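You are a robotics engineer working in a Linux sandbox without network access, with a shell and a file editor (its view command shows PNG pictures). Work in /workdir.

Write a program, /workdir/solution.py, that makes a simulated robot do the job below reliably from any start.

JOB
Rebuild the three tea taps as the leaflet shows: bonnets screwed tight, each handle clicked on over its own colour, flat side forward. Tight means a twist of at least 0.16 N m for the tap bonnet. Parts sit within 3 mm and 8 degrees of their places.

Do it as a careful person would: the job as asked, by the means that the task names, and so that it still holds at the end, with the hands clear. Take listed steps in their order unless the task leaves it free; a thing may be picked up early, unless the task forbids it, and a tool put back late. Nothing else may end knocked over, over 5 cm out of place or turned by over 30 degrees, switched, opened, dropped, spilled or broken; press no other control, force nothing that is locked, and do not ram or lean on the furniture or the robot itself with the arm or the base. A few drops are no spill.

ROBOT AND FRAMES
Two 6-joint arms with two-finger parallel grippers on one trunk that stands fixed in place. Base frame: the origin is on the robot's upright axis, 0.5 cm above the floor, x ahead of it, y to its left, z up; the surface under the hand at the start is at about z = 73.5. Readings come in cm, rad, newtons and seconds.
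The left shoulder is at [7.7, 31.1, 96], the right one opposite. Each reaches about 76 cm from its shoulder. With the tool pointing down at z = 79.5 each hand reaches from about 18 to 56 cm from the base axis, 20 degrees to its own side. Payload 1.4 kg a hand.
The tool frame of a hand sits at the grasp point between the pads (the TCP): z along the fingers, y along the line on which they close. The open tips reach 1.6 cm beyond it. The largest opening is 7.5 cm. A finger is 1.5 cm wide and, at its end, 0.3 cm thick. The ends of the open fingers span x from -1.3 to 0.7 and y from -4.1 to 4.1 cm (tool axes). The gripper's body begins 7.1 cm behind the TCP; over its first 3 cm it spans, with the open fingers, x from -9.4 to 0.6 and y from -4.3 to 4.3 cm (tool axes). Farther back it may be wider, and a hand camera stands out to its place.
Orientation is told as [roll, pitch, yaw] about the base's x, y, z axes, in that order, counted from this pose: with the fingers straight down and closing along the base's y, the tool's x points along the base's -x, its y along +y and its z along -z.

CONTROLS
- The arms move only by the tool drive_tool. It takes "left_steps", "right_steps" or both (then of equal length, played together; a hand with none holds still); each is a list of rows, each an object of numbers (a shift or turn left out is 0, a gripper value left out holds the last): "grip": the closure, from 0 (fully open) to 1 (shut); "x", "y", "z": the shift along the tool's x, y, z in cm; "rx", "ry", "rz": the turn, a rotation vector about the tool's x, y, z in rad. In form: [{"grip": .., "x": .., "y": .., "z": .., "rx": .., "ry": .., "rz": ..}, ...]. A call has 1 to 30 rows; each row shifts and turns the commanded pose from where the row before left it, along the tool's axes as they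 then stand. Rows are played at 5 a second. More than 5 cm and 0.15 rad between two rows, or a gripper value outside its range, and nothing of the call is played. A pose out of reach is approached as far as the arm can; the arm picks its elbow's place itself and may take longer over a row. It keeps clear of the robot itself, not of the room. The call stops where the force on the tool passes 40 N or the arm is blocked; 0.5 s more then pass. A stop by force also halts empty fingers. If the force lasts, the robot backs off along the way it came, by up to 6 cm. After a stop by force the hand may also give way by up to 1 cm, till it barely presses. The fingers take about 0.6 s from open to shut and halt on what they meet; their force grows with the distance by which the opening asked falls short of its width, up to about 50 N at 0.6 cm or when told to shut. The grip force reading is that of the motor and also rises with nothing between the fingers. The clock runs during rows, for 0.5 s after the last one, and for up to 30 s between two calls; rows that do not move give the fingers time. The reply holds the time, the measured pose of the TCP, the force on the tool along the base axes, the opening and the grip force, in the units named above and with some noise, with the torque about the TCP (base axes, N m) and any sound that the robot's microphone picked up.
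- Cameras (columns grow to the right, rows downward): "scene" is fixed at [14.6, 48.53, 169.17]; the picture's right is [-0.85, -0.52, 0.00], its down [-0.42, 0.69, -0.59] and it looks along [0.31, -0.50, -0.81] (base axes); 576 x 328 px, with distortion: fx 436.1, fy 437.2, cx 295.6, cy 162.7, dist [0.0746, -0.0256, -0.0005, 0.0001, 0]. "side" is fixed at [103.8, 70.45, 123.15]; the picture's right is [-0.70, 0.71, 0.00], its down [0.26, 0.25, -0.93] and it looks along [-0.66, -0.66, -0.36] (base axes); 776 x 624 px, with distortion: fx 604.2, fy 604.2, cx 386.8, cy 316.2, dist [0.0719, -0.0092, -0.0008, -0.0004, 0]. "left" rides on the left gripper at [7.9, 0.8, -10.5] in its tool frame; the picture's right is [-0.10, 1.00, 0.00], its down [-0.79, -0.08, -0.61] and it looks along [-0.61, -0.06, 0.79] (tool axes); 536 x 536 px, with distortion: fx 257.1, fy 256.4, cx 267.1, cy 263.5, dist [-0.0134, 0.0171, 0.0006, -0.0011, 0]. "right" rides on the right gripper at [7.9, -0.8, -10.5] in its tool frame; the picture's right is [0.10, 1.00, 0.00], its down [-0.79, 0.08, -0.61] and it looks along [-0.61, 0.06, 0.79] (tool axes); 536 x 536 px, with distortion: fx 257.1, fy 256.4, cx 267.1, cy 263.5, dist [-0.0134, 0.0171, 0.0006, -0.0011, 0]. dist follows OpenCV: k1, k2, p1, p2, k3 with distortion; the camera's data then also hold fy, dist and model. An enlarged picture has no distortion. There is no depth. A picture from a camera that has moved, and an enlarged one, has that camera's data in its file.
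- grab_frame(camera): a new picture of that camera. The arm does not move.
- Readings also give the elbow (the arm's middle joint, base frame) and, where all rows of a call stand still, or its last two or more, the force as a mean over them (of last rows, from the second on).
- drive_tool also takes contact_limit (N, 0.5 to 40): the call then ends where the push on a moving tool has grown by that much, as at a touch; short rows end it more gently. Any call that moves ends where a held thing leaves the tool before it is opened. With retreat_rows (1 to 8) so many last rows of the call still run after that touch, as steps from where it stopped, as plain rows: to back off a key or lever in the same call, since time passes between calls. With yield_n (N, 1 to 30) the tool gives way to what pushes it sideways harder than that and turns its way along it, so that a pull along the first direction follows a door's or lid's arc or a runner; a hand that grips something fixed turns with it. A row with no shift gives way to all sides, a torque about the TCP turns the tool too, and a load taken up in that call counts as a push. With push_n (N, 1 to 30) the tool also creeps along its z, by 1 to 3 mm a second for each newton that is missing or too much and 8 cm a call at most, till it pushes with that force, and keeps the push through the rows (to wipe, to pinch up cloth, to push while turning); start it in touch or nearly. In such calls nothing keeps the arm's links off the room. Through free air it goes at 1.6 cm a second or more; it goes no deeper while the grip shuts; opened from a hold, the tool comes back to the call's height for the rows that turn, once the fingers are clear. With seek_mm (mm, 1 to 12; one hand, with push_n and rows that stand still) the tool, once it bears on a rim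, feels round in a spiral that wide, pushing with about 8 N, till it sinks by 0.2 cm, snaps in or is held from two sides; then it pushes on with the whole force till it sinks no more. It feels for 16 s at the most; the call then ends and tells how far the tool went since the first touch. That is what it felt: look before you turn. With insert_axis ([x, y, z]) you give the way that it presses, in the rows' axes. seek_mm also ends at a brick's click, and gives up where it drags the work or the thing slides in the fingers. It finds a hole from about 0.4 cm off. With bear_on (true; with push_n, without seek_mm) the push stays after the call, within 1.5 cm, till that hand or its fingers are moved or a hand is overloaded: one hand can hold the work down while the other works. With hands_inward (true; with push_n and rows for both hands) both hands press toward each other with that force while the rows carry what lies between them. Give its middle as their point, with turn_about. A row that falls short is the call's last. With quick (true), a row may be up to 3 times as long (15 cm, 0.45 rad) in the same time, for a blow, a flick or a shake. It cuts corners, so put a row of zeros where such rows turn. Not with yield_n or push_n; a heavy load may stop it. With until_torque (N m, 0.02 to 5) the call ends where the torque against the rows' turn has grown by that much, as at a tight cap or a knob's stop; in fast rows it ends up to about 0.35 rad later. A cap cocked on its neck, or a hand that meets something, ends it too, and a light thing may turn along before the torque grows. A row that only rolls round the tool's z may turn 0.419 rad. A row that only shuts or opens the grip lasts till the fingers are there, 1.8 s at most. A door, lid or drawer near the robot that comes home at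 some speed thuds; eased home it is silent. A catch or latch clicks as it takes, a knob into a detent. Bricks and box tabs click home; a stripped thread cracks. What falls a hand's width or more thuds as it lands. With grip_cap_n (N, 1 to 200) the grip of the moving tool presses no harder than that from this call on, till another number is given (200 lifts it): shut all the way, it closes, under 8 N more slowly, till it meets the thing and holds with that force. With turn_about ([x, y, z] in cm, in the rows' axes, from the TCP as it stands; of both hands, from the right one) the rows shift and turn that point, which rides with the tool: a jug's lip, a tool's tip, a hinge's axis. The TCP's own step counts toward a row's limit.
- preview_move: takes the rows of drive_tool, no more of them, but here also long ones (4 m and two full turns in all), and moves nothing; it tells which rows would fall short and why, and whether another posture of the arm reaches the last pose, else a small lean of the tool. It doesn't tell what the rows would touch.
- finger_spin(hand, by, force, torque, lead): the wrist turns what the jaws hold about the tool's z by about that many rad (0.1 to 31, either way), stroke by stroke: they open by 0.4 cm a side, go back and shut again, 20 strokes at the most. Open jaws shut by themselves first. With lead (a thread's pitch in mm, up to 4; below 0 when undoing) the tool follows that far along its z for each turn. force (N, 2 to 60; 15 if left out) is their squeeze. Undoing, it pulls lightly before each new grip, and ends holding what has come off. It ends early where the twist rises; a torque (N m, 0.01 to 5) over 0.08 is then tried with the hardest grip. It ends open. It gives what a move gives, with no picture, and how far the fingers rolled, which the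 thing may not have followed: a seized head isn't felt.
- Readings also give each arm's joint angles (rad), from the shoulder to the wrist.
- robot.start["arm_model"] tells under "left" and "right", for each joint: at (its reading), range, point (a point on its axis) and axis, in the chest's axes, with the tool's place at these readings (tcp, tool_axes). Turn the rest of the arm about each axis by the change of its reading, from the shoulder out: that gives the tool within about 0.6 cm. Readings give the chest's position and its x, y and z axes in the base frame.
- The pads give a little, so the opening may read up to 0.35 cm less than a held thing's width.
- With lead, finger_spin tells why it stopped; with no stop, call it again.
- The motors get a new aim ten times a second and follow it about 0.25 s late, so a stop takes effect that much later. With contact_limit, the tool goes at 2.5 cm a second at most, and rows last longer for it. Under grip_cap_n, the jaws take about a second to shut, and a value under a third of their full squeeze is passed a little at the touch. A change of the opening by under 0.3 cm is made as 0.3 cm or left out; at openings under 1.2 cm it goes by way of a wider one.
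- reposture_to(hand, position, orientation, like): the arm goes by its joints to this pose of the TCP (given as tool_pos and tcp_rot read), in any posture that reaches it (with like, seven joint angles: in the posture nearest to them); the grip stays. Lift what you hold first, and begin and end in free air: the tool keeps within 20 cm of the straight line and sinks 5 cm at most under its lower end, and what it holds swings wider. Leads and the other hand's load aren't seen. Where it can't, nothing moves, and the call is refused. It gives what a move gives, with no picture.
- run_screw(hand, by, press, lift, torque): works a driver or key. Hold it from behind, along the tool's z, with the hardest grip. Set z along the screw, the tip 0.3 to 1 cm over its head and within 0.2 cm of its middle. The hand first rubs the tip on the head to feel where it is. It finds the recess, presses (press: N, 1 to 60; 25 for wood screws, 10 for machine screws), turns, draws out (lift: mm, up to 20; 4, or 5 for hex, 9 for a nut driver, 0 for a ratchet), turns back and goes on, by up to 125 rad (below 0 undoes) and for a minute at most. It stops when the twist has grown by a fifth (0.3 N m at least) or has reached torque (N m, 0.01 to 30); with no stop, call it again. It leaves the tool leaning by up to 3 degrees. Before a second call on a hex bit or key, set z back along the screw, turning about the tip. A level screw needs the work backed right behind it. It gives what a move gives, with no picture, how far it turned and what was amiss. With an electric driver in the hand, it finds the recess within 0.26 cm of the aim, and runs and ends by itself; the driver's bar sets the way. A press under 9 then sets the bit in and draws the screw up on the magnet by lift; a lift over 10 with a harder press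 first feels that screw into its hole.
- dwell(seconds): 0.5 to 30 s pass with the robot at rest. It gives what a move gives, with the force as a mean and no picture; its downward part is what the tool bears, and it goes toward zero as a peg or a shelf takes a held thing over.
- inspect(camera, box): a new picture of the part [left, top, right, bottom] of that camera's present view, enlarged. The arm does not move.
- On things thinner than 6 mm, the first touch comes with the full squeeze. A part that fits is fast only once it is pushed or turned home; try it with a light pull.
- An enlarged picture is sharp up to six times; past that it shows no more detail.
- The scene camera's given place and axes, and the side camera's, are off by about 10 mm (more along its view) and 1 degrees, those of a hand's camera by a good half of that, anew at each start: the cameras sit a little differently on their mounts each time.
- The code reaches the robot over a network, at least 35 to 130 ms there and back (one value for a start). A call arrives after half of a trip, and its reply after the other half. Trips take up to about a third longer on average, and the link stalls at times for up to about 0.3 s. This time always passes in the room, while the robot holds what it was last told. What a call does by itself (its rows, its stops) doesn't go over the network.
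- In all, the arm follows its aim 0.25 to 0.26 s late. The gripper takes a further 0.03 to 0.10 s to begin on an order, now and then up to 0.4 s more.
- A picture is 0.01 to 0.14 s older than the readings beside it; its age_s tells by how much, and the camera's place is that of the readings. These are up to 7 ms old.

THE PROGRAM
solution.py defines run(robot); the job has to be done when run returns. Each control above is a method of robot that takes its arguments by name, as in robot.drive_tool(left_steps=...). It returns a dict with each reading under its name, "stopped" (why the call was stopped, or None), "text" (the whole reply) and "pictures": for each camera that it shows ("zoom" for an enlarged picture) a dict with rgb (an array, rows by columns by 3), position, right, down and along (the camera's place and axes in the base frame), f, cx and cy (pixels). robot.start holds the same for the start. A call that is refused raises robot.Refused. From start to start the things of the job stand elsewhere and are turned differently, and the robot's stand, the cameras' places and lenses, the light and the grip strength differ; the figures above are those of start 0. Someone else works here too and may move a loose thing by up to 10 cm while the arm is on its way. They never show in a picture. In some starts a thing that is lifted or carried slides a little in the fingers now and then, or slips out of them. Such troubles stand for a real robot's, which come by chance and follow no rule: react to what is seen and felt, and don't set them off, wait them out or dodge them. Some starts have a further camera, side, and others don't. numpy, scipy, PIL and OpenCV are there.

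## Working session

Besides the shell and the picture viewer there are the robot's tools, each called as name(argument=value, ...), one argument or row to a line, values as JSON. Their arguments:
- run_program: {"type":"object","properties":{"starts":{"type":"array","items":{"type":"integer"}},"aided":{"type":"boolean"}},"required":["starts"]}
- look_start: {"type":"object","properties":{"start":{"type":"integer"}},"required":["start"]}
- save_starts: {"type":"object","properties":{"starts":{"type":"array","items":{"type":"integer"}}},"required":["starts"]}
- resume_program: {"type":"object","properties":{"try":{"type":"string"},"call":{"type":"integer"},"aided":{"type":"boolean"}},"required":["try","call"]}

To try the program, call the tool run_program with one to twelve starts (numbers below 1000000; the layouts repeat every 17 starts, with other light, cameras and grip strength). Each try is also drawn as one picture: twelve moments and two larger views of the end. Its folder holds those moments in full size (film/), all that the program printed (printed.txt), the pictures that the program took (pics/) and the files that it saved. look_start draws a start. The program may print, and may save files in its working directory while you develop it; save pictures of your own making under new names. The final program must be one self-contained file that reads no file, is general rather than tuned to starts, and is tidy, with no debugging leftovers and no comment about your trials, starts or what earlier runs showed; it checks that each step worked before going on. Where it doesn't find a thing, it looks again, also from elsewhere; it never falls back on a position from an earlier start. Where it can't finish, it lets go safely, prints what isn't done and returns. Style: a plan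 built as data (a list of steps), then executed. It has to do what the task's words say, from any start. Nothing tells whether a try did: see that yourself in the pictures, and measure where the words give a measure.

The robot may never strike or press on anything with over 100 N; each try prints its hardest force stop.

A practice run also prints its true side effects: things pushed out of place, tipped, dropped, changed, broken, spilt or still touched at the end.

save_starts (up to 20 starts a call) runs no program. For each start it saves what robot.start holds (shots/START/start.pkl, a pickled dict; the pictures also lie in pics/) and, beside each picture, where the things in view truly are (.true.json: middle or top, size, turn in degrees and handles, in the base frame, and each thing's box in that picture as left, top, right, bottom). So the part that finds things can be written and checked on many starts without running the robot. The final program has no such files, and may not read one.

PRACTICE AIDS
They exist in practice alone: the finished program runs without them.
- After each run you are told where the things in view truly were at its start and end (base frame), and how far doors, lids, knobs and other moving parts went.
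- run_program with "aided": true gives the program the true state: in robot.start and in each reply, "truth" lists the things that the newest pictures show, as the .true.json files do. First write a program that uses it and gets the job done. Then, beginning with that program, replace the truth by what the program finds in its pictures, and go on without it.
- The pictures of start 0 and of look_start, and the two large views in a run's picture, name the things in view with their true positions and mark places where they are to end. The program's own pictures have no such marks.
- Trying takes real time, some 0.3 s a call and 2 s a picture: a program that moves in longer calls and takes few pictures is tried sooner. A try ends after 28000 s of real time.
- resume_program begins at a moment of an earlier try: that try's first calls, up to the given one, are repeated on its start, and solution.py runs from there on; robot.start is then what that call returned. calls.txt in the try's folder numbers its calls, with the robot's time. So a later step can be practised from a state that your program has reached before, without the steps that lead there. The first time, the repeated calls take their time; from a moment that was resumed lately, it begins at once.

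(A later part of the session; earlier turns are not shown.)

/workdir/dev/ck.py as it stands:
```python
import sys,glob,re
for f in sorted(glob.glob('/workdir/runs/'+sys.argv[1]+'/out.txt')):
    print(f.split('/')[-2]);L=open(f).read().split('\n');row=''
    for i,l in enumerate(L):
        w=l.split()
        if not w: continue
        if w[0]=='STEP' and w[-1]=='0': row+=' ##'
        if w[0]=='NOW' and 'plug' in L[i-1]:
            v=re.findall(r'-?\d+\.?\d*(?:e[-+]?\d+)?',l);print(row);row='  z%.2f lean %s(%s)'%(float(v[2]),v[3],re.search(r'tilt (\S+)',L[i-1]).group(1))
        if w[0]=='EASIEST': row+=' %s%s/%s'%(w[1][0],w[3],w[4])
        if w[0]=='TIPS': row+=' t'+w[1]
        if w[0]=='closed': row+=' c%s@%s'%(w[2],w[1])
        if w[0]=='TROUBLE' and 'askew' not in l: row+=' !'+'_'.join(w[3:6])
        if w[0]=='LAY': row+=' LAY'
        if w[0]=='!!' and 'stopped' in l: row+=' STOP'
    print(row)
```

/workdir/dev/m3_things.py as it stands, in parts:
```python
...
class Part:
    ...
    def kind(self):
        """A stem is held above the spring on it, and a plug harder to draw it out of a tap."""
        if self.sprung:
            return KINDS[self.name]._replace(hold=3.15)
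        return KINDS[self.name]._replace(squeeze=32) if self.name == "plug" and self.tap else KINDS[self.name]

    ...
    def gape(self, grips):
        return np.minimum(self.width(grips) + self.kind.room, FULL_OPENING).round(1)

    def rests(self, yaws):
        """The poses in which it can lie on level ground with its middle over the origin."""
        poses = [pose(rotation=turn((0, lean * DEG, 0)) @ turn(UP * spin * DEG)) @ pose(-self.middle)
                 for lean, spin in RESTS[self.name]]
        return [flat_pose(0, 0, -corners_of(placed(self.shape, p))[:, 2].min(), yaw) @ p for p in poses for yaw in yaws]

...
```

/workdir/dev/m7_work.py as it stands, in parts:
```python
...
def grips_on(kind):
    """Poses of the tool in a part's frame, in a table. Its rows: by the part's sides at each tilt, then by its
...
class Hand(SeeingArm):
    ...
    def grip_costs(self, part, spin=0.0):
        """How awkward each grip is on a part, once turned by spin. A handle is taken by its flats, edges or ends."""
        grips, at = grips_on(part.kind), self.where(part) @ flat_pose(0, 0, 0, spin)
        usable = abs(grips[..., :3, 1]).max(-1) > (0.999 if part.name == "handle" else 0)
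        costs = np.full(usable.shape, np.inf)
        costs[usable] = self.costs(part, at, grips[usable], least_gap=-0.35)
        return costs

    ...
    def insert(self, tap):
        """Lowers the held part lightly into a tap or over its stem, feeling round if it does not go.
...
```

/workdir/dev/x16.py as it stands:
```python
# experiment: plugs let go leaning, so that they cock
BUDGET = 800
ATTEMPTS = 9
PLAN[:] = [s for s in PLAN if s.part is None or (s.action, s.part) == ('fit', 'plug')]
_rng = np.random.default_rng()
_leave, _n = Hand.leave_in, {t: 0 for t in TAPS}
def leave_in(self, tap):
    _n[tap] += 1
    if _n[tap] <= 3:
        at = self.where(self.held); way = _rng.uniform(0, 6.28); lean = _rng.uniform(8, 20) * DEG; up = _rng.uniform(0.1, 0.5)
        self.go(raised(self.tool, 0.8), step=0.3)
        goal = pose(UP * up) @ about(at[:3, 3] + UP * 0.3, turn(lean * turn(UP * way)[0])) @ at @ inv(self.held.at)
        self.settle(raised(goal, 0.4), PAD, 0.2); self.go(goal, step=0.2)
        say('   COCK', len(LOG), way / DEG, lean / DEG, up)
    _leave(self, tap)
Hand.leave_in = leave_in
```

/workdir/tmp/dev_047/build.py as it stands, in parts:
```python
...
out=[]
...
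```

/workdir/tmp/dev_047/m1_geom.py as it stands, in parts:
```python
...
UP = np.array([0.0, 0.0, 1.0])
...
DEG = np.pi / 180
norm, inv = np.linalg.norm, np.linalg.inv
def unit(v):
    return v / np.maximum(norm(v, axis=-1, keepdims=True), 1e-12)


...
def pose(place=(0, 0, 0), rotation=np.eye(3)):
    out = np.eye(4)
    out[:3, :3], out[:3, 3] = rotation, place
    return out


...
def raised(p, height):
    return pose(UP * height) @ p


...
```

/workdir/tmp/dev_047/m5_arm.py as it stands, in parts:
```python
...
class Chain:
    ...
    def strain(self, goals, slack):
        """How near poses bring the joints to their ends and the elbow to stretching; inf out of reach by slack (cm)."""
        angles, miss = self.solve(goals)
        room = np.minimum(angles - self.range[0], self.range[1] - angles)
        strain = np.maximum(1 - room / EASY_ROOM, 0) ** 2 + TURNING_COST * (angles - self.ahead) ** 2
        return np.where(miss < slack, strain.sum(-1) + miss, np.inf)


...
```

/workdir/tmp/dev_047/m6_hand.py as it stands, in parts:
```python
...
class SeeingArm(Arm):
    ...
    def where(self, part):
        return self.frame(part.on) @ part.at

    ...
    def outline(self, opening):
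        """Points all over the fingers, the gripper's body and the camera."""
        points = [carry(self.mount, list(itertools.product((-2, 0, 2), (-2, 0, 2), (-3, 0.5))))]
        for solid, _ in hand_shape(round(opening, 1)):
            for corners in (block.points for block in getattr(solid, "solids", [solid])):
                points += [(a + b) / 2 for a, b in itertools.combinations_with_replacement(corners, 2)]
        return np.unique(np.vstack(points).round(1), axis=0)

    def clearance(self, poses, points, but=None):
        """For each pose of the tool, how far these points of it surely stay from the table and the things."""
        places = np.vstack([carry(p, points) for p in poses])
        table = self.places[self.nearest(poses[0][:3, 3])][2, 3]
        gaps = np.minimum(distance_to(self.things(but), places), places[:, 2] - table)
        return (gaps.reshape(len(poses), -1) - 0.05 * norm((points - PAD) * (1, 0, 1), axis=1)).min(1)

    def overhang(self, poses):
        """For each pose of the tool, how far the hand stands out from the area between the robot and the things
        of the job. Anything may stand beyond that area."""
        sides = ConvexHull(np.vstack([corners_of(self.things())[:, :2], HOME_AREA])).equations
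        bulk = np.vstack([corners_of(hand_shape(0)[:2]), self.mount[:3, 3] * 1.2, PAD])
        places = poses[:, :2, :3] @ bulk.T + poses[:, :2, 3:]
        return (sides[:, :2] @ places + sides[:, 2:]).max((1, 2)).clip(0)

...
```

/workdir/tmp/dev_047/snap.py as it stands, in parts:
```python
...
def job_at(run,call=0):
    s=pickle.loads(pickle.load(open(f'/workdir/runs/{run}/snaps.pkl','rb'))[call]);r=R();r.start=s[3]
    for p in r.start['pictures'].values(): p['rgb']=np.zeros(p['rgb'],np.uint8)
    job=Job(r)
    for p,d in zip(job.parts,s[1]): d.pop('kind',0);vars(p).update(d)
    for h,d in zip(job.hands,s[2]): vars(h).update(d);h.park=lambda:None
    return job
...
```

```bash
cd /workdir; grep -n "squeeze=32" dev/m3_things.py; python3 dev/build.py dev; grep -n "def distance_to" -A22 dev/m2_shape.py; grep -n "def distance" -B1 -A12 dev/m2_shape.py | head -70; cat > dev/reach.py <<'E'
import sys;sys.path.insert(0,'/workdir/dev')
from snap import *
import time
R=pickle.load(open('/workdir/tmp/falls.pkl','rb'));rng=np.random.default_rng(0)
def best(h,part,slants):
    grips=grips_on(part.kind);flat=(h.where(part)@grips).reshape(-1,4,4);gapes=part.gape(grips).ravel()
    ok=(flat[:,2,2]<-0.25)&(abs(flat[:,2,1])<0.5)&(h.overhang(flat)<4.6)
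    ok[ok]=np.isfinite(h.chain.strain(flat[ok]@inv(h.skew),0.05));out=[]
    for s in slants:
        b=-9
        for g in np.unique(gapes[ok]):
            F=flat[ok&(gapes==g)];gap=h.clearance(raised(F,0.3),h.outline(g),part);gap=np.minimum(gap,h.clearance(raised(F,0.3),h.outline(g-part.kind.room),part))
            for d in (() if s is None else (1.5,3,4.5,6)):
                back=unit(F[:,:3,0]*(1,1,0));G=raised(F,0.3);G[:,:3,3]+=d*(np.cos(s*DEG)*UP+np.sin(s*DEG)*back)
                gap=np.minimum(gap,h.clearance(G,h.outline(g),part))
            b=max(b,gap.max())
        out.append(b)
    return out
for run,name,a,b,c,tilt,yaw,t,st in R:
    if not(-4<c[0]<14 and abs(c[1])<14): continue
    sprung=any(r[0]==run and r[1]!=name and norm(r[4]-c)<0.6 for r in R)
    if sprung and name=='spring': continue
    sn=pickle.load(open(f'/workdir/runs/{run}/snaps.pkl','rb'));job=job_at(run,max(k for k in sn if k<a))
    part=next(p for p in job.parts if p.name==name);part.on,part.tap,part.stray,part.sprung='stand',None,True,sprung
    for k in range(3):
        part.at=pose((c[0],c[1],0.5*(c[0]<8.8)))@part.rests([rng.uniform(0,2.1)+2.1*k])[-1]
        print(run[:3],run[9:],name,sprung,c.round(1),'now',any(np.isfinite(h.grip_costs(part)).any() for h in job.hands),np.max([best(h,part,(0,35,70,None)) for h in job.hands],0).round(1),flush=True)
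E
OMP_NUM_THREADS=1 timeout 550 python3 dev/reach.py
```

```text
96:        return KINDS[self.name]._replace(squeeze=32) if self.name == "plug" and self.tap else KINDS[self.name]
202:def distance_to(shape, places, limit=4.0):
203-    out = np.full(len(places), limit)
204-    for solid, p in shape:
205-        middle, radius = ball_round(solid)
206-        near = np.flatnonzero(((places - carry(p, middle)) ** 2).sum(1) < (radius + limit) ** 2)
207-        if len(near):
208-            out[near] = np.minimum(out[near], solid.distance(carry(inv(p), places[near])))
209-    return out
210-
211-
212-def corners_of(shape):
213-    return np.vstack([np.empty((0, 3))] + [carry(p, solid.corners()) for solid, p in shape])
214-
215-
216-def edges_of(shape, eye, pitch, others=()):
217-    """Edges of a shape that are seen from eye, about pitch (rad) apart and clear of other shapes."""
218-    out = [np.empty((0, 12))]
219-    for solid, p in shape:
220-        local = carry(inv(p), eye)
221-        for rows in solid.edges(local, pitch * max(norm(local), 8)):
222-            rows[:, :9] = (rows[:, :9].reshape(-1, 3) @ p[:3, :3].T).reshape(-1, 9)
223-            rows[:, :3] += p[:3, 3]
224-            out.append(rows)
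85-
86:    def distance(self, places):
87-        flat = np.c_[norm(places[:, :2], axis=1), places[:, 2]]
88-        offset, way = flat[:, None] - self.profile[:-1], np.diff(self.profile, axis=0)
89-        share = np.clip((offset * way).sum(2) / (way ** 2).sum(1), 0, 1)
90-        inside = flat[:, 0] < np.interp(flat[:, 1], self.profile[1:-1, 1], self.profile[1:-1, 0], 0, 0)
91-        return norm(offset - share[..., None] * way, axis=2).min(1) * np.where(inside, -1, 1)
92-
93-    def corners(self):
94-        angle = np.arange(16) * np.pi / 8
95-        return np.array([(r * np.cos(a), r * np.sin(a), z) for r, z in self.profile[1:-1] for a in angle])
96-
97-
98-class Coil(Lathe):
--
141-
142:    def distance(self, places):
143-        return (places @ self.faces[:, :3].T + self.faces[:, 3]).max(1)
144-
145-    def corners(self):
146-        return self.points
147-
148-
149-class Union:
150-    """Solids of one colour, of which only the common outline shows."""
151-
152-    def __init__(self, *solids):
153-        self.solids, self.tint = solids, solids[0].tint
154-
--
166-
167:    def distance(self, places):
168-        return distance_to(shape_of(*self.solids), places)
169-
170-    def corners(self):
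171-        return np.vstack([solid.corners() for solid in self.solids])
172-
173-
174-def box(xs, ys, zs, tint=None):
175-    return Block(list(itertools.product(xs, ys, zs)), tint)
176-
177-
178-def placed(shape, at):
179-    """A shape is a list of (solid, pose); this gives it in the frame in which it stands at `at`."""
--
201-
202:def distance_to(shape, places, limit=4.0):
203-    out = np.full(len(places), limit)
204-    for solid, p in shape:
205-        middle, radius = ball_round(solid)
206-        near = np.flatnonzero(((places - carry(p, middle)) ** 2).sum(1) < (radius + limit) ** 2)
207-        if len(near):
208-            out[near] = np.minimum(out[near], solid.distance(carry(inv(p), places[near])))
209-    return out
210-
211-
212-def corners_of(shape):
213-    return np.vstack([np.empty((0, 3))] + [carry(p, solid.corners()) for solid, p in shape])
214-
042 363 stem True [ 0.5 -4.8  1.3] now False [-0.6 -0.7 -0.9 -0.6]
042 363 stem True [ 0.5 -4.8  1.3] now True [ 0.  -0.1 -0.1  0. ]
042 363 stem True [ 0.5 -4.8  1.3] now False [-0.4 -0.4 -0.7 -0.2]
042 369 stem True [ 0.3 -0.3  1.3] now False [-0.7 -0.8 -0.7 -0.7]
042 369 stem True [ 0.3 -0.3  1.3] now True [-0.4 -0.5 -0.5  0.1]
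042 369 stem True [ 0.3 -0.3  1.3] now False [-0.7 -0.8 -0.7 -0.7]
042 370 stem False [ 4.8 14.   1. ] now True [0.2 0.1 0.1 0.2]
042 370 stem False [ 4.8 14.   1. ] now True [ 0.  -0.  -0.3  0. ]
042 370 stem False [ 4.8 14.   1. ] now True [-0.  -0.  -0.1 -0. ]
043 360 stem True [ 3.4 -5.5  1.3] now False [-0.9 -0.9 -1.  -0.7]
043 360 stem True [ 3.4 -5.5  1.3] now False [-0.8 -0.8 -0.9 -0.2]
043 360 stem True [ 3.4 -5.5  1.3] now False [-0.8 -0.9 -0.8 -0.8]
043 363 stem True [-3.1 -3.9  1.2] now True [0.1 0.1 0.  0.1]
043 363 stem True [-3.1 -3.9  1.2] now True [0.3 0.3 0.3 0.3]
043 363 stem True [-3.1 -3.9  1.2] now True [ 0.3 -0.  -0.   0.3]
043 363 stem True [ 2.3 -5.3  1.2] now False [-0.8 -0.9 -0.9 -0.4]
043 363 stem True [ 2.3 -5.3  1.2] now False [-0.5 -0.8 -0.9 -0.2]
043 363 stem True [ 2.3 -5.3  1.2] now False [-0.7 -0.8 -1.  -0.5]
043 369 stem False [ 3.7 -8.3  1.2] now False [-0.8 -0.9 -1.  -0.7]
043 369 stem False [ 3.7 -8.3  1.2] now False [-0.7 -0.9 -0.9 -0.4]
043 369 stem False [ 3.7 -8.3  1.2] now False [-0.9 -0.9 -1.  -0.8]
043 369 spring False [-0.2  1.   1.2] now True [-0.3 -0.7 -0.7 -0.3]
043 369 spring False [-0.2  1.   1.2] now False [-0.6 -0.7 -0.7  0.3]
043 369 spring False [-0.2  1.   1.2] now False [-0.5 -0.6 -0.7  0.2]
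043 369 stem True [ 2.4 -5.   1.2] now False [-0.8 -0.9 -0.9 -0.8]
043 369 stem True [ 2.4 -5.   1.2] now False [-0.5 -0.7 -0.7 -0.5]
043 369 stem True [ 2.4 -5.   1.2] now False [-0.7 -0.8 -0.8 -0.5]
043 369 stem False [  5.6 -10.6   1.2] now False [-1.  -1.  -1.  -0.7]
043 369 stem False [  5.6 -10.6   1.2] now False [-0.8 -0.7 -0.9 -0.7]
043 369 stem False [  5.6 -10.6   1.2] now False [-1.  -1.  -1.  -0.8]
043 370 spring False [-0.9 -2.4  1.2] now False [-0.4 -0.6 -0.9 -0.3]
043 370 spring False [-0.9 -2.4  1.2] now False [-0.5 -0.  -0.  -0. ]
043 370 spring False [-0.9 -2.4  1.2] now True [-0.2 -0.6 -0.8 -0.2]
044 369 stem True [ 13.4 -13.1   0.8] now False [-0.9 -0.9 -0.9 -0.4]
044 369 stem True [ 13.4 -13.1   0.8] now True [-0.2 -0.9 -1.  -0.2]
044 369 stem True [ 13.4 -13.1   0.8] now False [-1.4 -1.4 -1.  -0.7]
045 361 stem False [ 1.  11.3  1.2] now True [ 0.2 -0.3 -0.3  0.2]
045 361 stem False [ 1.  11.3  1.2] now False [-0.5 -0.4 -0.4  0. ]
045 361 stem False [ 1.  11.3  1.2] now False [-0.6 -0.7 -0.5 -0. ]
046 363 stem False [ 3.8 -3.9  1.3] now False [-0.7 -0.9 -1.1 -0.7]
046 363 stem False [ 3.8 -3.9  1.3] now False [-0.7 -0.6 -0.7 -0.6]
046 363 stem False [ 3.8 -3.9  1.3] now False [-0.9 -0.9 -1.  -0.8]
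046 365 stem False [0.9 9.3 1.3] now True [-0.5 -0.5 -0.5  0. ]
046 365 stem False [0.9 9.3 1.3] now False [-0.5 -0.5 -0.7 -0.4]
046 365 stem False [0.9 9.3 1.3] now True [-0.6 -0.6 -0.6 -0.5]
046 368 stem False [2.1 6.3 1.2] now False [-0.8 -0.8 -0.8 -0.6]
046 368 stem False [2.1 6.3 1.2] now False [-0.5 -0.8 -0.8 -0.3]
046 368 stem False [2.1 6.3 1.2] now False [-0.7 -0.9 -0.9 -0.6]
046 368 stem False [1.8 6.  1.2] now False [-0.4 -0.5 -0.8 -0.4]
046 368 stem False [1.8 6.  1.2] now True [ 0.  -0.6 -0.6  0. ]
046 368 stem False [1.8 6.  1.2] now False [-0.5 -0.9 -0.9 -0.3]
047 383 spring False [2.  1.9 1.3] now False [-0.8 -0.9 -0.9 -0.8]
047 383 spring False [2.  1.9 1.3] now False [-0.8 -0.8 -0.7 -0.7]
047 383 spring False [2.  1.9 1.3] now False [-0.7 -0.7 -0.9 -0.6]
```

```bash
cd /workdir; sed -i 's/up = _rng.uniform(0.1, 0.5)/up = _rng.uniform(-0.1, 0.3)/' dev/x16.py; python3 dev/build.py x16.py
```

```text
(no output)
```

run_program(
  starts=[222,360,303],
  aided=true,
)

```text
start 222: the program ran to its end; ended at 776 s after 658 calls; force stops 0; side effects: none; picture: runs/051_start222/film.png
truly, at the start (base frame, cm): rubber seat plug middle [46.1, 24.6, 77.0], turned -95.0 degrees; white stem middle [52.1, 24.1, 77.6], turned -95.0 degrees; steel spring middle [58.0, 23.5, 77.0], turned -95.0 degrees; rubber seat plug middle [45.6, 19.2, 77.0], turned -95.0 degrees; white stem middle [51.5, 18.6, 77.6], turned -95.0 degrees; steel spring middle [57.5, 18.0, 77.0], turned -95.0 degrees; rubber seat plug middle [45.0, 13.7, 77.0], turned -95.0 degrees; white stem middle [51.0, 13.1, 77.6], turned -95.0 degrees; steel spring middle [57.0, 12.6, 77.0], turned -95.0 degrees; tap bonnet middle [39.4, -31.0, 77.1], turned -115.0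 degrees; red tap handle middle [45.7, -40.0, 78.8], turned -115.0 degrees; tap bonnet middle [37.1, -36.0, 77.1], turned -115.0 degrees; yellow tap handle middle [43.3, -45.0, 78.8], turned -115.0 degrees; tap bonnet middle [34.7, -41.0, 77.1], turned -115.0 degrees; green tap handle middle [48.0, -35.0, 78.8], turned -115.0 degrees; blue peg board middle [41.6, -38.1, 75.7], turned -115.0 degrees
truly, at the end (base frame, cm): rubber seat plug middle [50.8, -8.4, 84.7], turned -53.0 degrees; white stem middle [52.1, 24.1, 77.6], turned -95.0 degrees; steel spring middle [58.0, 23.5, 77.0], turned -95.0 degrees; rubber seat plug middle [52.0, 0.9, 85.0], turned -82.0 degrees; white stem middle [51.5, 18.6, 77.6], turned -95.0 degrees; steel spring middle [57.5, 18.0, 77.0], turned -95.0 degrees; rubber seat plug middle [49.7, -17.9, 84.9], turned -55.0 degrees; white stem middle [51.0, 13.1, 77.6], turned -95.0 degrees; steel spring middle [57.0, 12.6, 77.0], turned -95.0 degrees; tap bonnet middle [39.4, -31.0, 77.1], turned -115.0 degrees; red tap handle middle [45.7, -40.0, 78.8], turned -115.0 degrees; tap bonnet middle [37.1, -36.0, 77.1], turned -115.0 degrees; yellow tap handle middle [43.3, -45.0, 78.8], turned -115.0 degrees; tap bonnet middle [34.7, -41.0, 77.1], turned -115.0 degrees; green tap handle middle [48.0, -35.0, 78.8], turned -115.0 degrees; blue peg board middle [41.6, -38.1, 75.7], turned -115.0 degrees

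start 360: the program ran to its end; ended at 817 s after 651 calls; force stops 0; side effects: none; picture: runs/051_start360/film.png
truly, at the start (base frame, cm): rubber seat plug middle [42.5, 34.6, 75.8], turned -90.0 degrees; white stem middle [48.5, 34.7, 76.4], turned -90.0 degrees; steel spring middle [54.5, 34.7, 75.8], turned -90.0 degrees; rubber seat plug middle [42.5, 29.1, 75.8], turned -90.0 degrees; white stem middle [48.5, 29.2, 76.4], turned -90.0 degrees; steel spring middle [54.5, 29.2, 75.8], turned -90.0 degrees; rubber seat plug middle [42.5, 23.6, 75.8], turned -90.0 degrees; white stem middle [48.5, 23.7, 76.4], turned -90.0 degrees; steel spring middle [54.5, 23.7, 75.8], turned -90.0 degrees; tap bonnet middle [55.1, -22.3, 75.9], turned -52.0 degrees; red tap handle middle [66.0, -20.8, 77.6], turned -52.0 degrees; tap bonnet middle [58.5, -26.7, 75.9], turned -52.0 degrees; yellow tap handle middle [69.3, -25.1, 77.6], turned -52.0 degrees; tap bonnet middle [61.8, -31.0, 75.9], turned -52.0 degrees; green tap handle middle [62.6, -16.5, 77.6], turned -52.0 degrees; blue drain board middle [48.5, 29.2, 74.2], turned -90.0 degrees
truly, at the end (base frame, cm): rubber seat plug middle [51.2, -5.7, 83.9], turned 150.0 degrees; white stem middle [48.5, 34.7, 76.4], turned -90.0 degrees; steel spring middle [54.5, 34.7, 75.8], turned -90.0 degrees; rubber seat plug middle [50.2, 3.7, 83.8], turned -74.0 degrees; white stem middle [48.5, 29.2, 76.4], turned -90.0 degrees; steel spring middle [54.5, 29.2, 75.8], turned -90.0 degrees; rubber seat plug middle [49.0, 13.1, 83.7], turned -110.0 degrees; white stem middle [48.5, 23.7, 76.4], turned -90.0 degrees; steel spring middle [54.5, 23.7, 75.8], turned -90.0 degrees; tap bonnet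 middle [55.1, -22.3, 75.9], turned -52.0 degrees; red tap handle middle [66.0, -20.8, 77.6], turned -52.0 degrees; tap bonnet middle [58.5, -26.7, 75.9], turned -52.0 degrees; yellow tap handle middle [69.3, -25.1, 77.6], turned -52.0 degrees; tap bonnet middle [61.8, -31.0, 75.9], turned -52.0 degrees; green tap handle middle [62.6, -16.5, 77.6], turned -52.0 degrees; blue drain board middle [48.5, 29.2, 74.2], turned -90.0 degrees

start 303: the program ran to its end; ended at 515 s after 424 calls; force stops 0; side effects: none; picture: runs/051_start303/film.png
truly, at the start (base frame, cm): rubber seat plug middle [40.7, 32.9, 76.2], turned -47.0 degrees; white stem middle [45.1, 36.9, 76.8], turned -47.0 degrees; steel spring middle [49.5, 41.0, 76.2], turned -47.0 degrees; rubber seat plug middle [44.4, 28.8, 76.2], turned -47.0 degrees; white stem middle [48.8, 32.9, 76.8], turned -47.0 degrees; steel spring middle [53.2, 37.0, 76.2], turned -47.0 degrees; rubber seat plug middle [48.2, 24.8, 76.2], turned -47.0 degrees; white stem middle [52.6, 28.8, 76.8], turned -47.0 degrees; steel spring middle [57.0, 32.9, 76.2], turned -47.0 degrees; tap bonnet middle [50.2, -17.6, 76.3], turned -100.0 degrees; red tap handle middle [58.7, -24.7, 78.0], turned -100.0 degrees; tap bonnet middle [49.3, -23.1, 76.3], turned -100.0 degrees; yellow tap handle middle [57.8, -30.1, 78.0], turned -100.0 degrees; tap bonnet middle [48.4, -28.5, 76.3], turned -100.0 degrees; green tap handle middle [59.6, -19.2, 78.0], turned -100.0 degrees; kitchen roll middle [55.6, 54.0, 85.5], turned -84.0 degrees
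truly, at the end (base frame, cm): rubber seat plug middle [50.5, 12.8, 82.0], turned -94.0 degrees; white stem middle [45.1, 36.9, 76.8], turned -47.0 degrees; steel spring middle [49.5, 41.0, 76.2], turned -47.0 degrees; rubber seat plug middle [51.4, 3.2, 82.0], turned -36.0 degrees; white stem middle [48.8, 32.9, 76.8], turned -47.0 degrees; steel spring middle [53.2, 37.0, 76.2], turned -47.0 degrees; rubber seat plug middle [52.5, -6.1, 84.2], turned -11.0 degrees; white stem middle [52.6, 28.8, 76.8], turned -47.0 degrees; steel spring middle [57.0, 32.9, 76.2], turned -47.0 degrees; tap bonnet middle [50.2, -17.6, 76.3], turned -100.0 degrees; red tap handle middle [58.7, -24.7, 78.0], turned -100.0 degrees; tap bonnet middle [49.3, -23.1, 76.3], turned -100.0 degrees; yellow tap handle middle [57.8, -30.1, 78.0], turned -100.0 degrees; tap bonnet middle [48.4, -28.5, 76.3], turned -100.0 degrees; green tap handle middle [59.6, -19.2, 78.0], turned -100.0 degrees; blue drain board middle [48.8, 32.9, 74.6], turned -47.0 degrees
```

```bash
cd /workdir; python3 dev/ck.py '051_*'; python3 dev/build.py dev; cat dev/out.py dev/rec.py | head -50
```

```text
051_start222
 ## ## r33/70 c1.99@42
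  z8.87 lean 14(15) r28/40 t10.09 c1.94@96
  z8.44 lean 16(16) r13/-20 t9.52 c1.88@142
  z8.54 lean 8(9) r18/-30 t9.71 c1.81@194
  z9.07 lean 0(1) ## l38/-10 c2.10@235
  z8.87 lean 21(22) r23/-20 t9.79 c1.94@291
  z9.02 lean 12(13) r23/-50 t10.07 c1.82@343
  z8.92 lean 10(11) r23/-40 t10.00 c1.90@399
  z8.94 lean 0(1) ## l28/-10 c2.09@447
  z9.12 lean 38(39) l68/-30 t9.87 c1.94@508
  z8.92 lean 14(15) l28/-50 t9.92 c1.84@566
  z8.81 lean 21(21) l28/-50 t9.71 c1.99@614
  z9.13 lean 0(1)
051_start303
 ## ## l38/-60 c2.08@34
  z9.04 lean 32(32) r53/-10 t9.94 c1.95@94
  z9.06 lean 11(12) r28/-30 t10.09 c1.98@160
  z8.90 lean 34(34) r23/10 t9.58 c1.95@226
  z9.18 lean 4(4) ## l23/-50 c2.17@275
  z7.11 lean 3(0) ## l13/-40 c2.14@322
  z8.90 lean 7(8) l18/-40 t10.08 c1.98@377
  z7.11 lean 4(0)
051_start360
 ## ## l33/30 c2.01@34
  z8.93 lean 22(23) l38/-50 t9.81 c1.85@83
  z9.18 lean 38(34) r38/100 t10.19 c1.82@154
  z9.00 lean 12(13) r23/110 t10.05 c1.95@216
  z9.18 lean 0(1) ## l23/0 c2.15@258
  z8.95 lean 17(17) l23/-30 t9.95 c1.88@313
  z8.91 lean 16(17) l33/-90 t10.04 c1.98@365
  z8.90 lean 12(12) l23/-70 t9.96 c1.95@418
  z9.13 lean 1(1) ## l18/-10 c2.05@459
  z8.98 lean 11(12) l23/30 t10.21 c1.82@514
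  z8.98 lean 15(16) l18/50 t10.03 c1.91@563
  z8.73 lean 18(18) l28/-80 t9.96 c1.91@609
  z9.07 lean 0(1)
"""out.py GLOB..: when did a stem leave its tap"""
import sys;sys.path.insert(0,'/workdir/dev')
from v import *
for d in sorted(sum([glob.glob('/workdir/runs/'+g) for g in sys.argv[1:]],[])):
    L=log(d.split('/')[-1]);TR=lambda k:(L[k].get('truth') or L[k].get('r',{}).get('truth') or [])
    txt=open(d+'/out.txt').read().split('\n')
    print('==',d[-12:],' '.join(l[4:].replace(' True','+').replace(' False','-').replace('green ','g').replace('yellow ','y').replace('red ','r') for l in txt if l.startswith('CYC')))
    for l in txt:
        if l.startswith('TROUBLE') or '!!' in l: print('   ',l[:130])
"""rec.py RUNGLOB: compact story of steps with trouble"""
import sys,re,glob
for d in sorted(glob.glob('/workdir/runs/'+sys.argv[1])):
    print('==',d[-3:]);line='';bad=0;ns=0
    def flush():
        if bad: print(re.sub(' +',' ',line)[:int(sys.argv[2]) if len(sys.argv)>2 else 900])
    for l in open(d+'/out.txt'):
        w=l.replace('[',' ').replace(']',' ').split()
        if not w: continue
        if w[0]=='STEP':
            if w[8]=='0': flush();line=f'{w[3]} {w[4]} {w[5]} {w[6][0]}:';bad=0
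        elif w[0]=='DROP': line+=' DROP(%d,%d,%d)'%tuple(round(float(x)) for x in w[-3:])
        elif w[0]=='TROUBLE':
            bad=1
            if 'purpose' not in l: line+=' <%s %s>'%(w[1],' '.join(x for x in w[2:] if x not in('the','tap','in','is','red','green','yellow','into','it','was','of')))
        elif w[0]=='SEARCH': line+=' ?'+w[1][:3];ns=0
        elif w[0]=='SCAN':
            ns+=1
            try: e=max(abs(float(x)) for x in w[4:7])
            except Exception: e=-1
            last=' [%d@%s %s %s°%s]'%(ns,w[1],w[2][1:],w[3],' FALSE' if e>1.5 else '')
            if 0<=e<1.5: line+=last;last=''
        elif w[0]=='EASIEST':
            if ns and last: line+=last
            ns=0
            if bad and w[5]!='inf': line+=' %s%s/%s/%s'%(w[1][0],w[2],w[3],w[5][:3])
        elif w[0]=='LAY': line+=' LAY%s/%s/%s'%(w[1][:3],w[2],w[3])
        elif w[0]=='!!' and 'force' in l: line+=' FORCE'+w[1]
        elif w[0]=='!!' and 'thud' in l: line+=' thud'+w[1]
        elif w[0]=='NOW' and int(w[4])>4: line+=' now%s/%s°'%(w[3],w[4])
    flush()
```

```bash
cd /workdir; sed -i 's/squeeze=32/squeeze=30/' dev/m3_things.py; python3 dev/build.py dev
```

```text
(no output)
```

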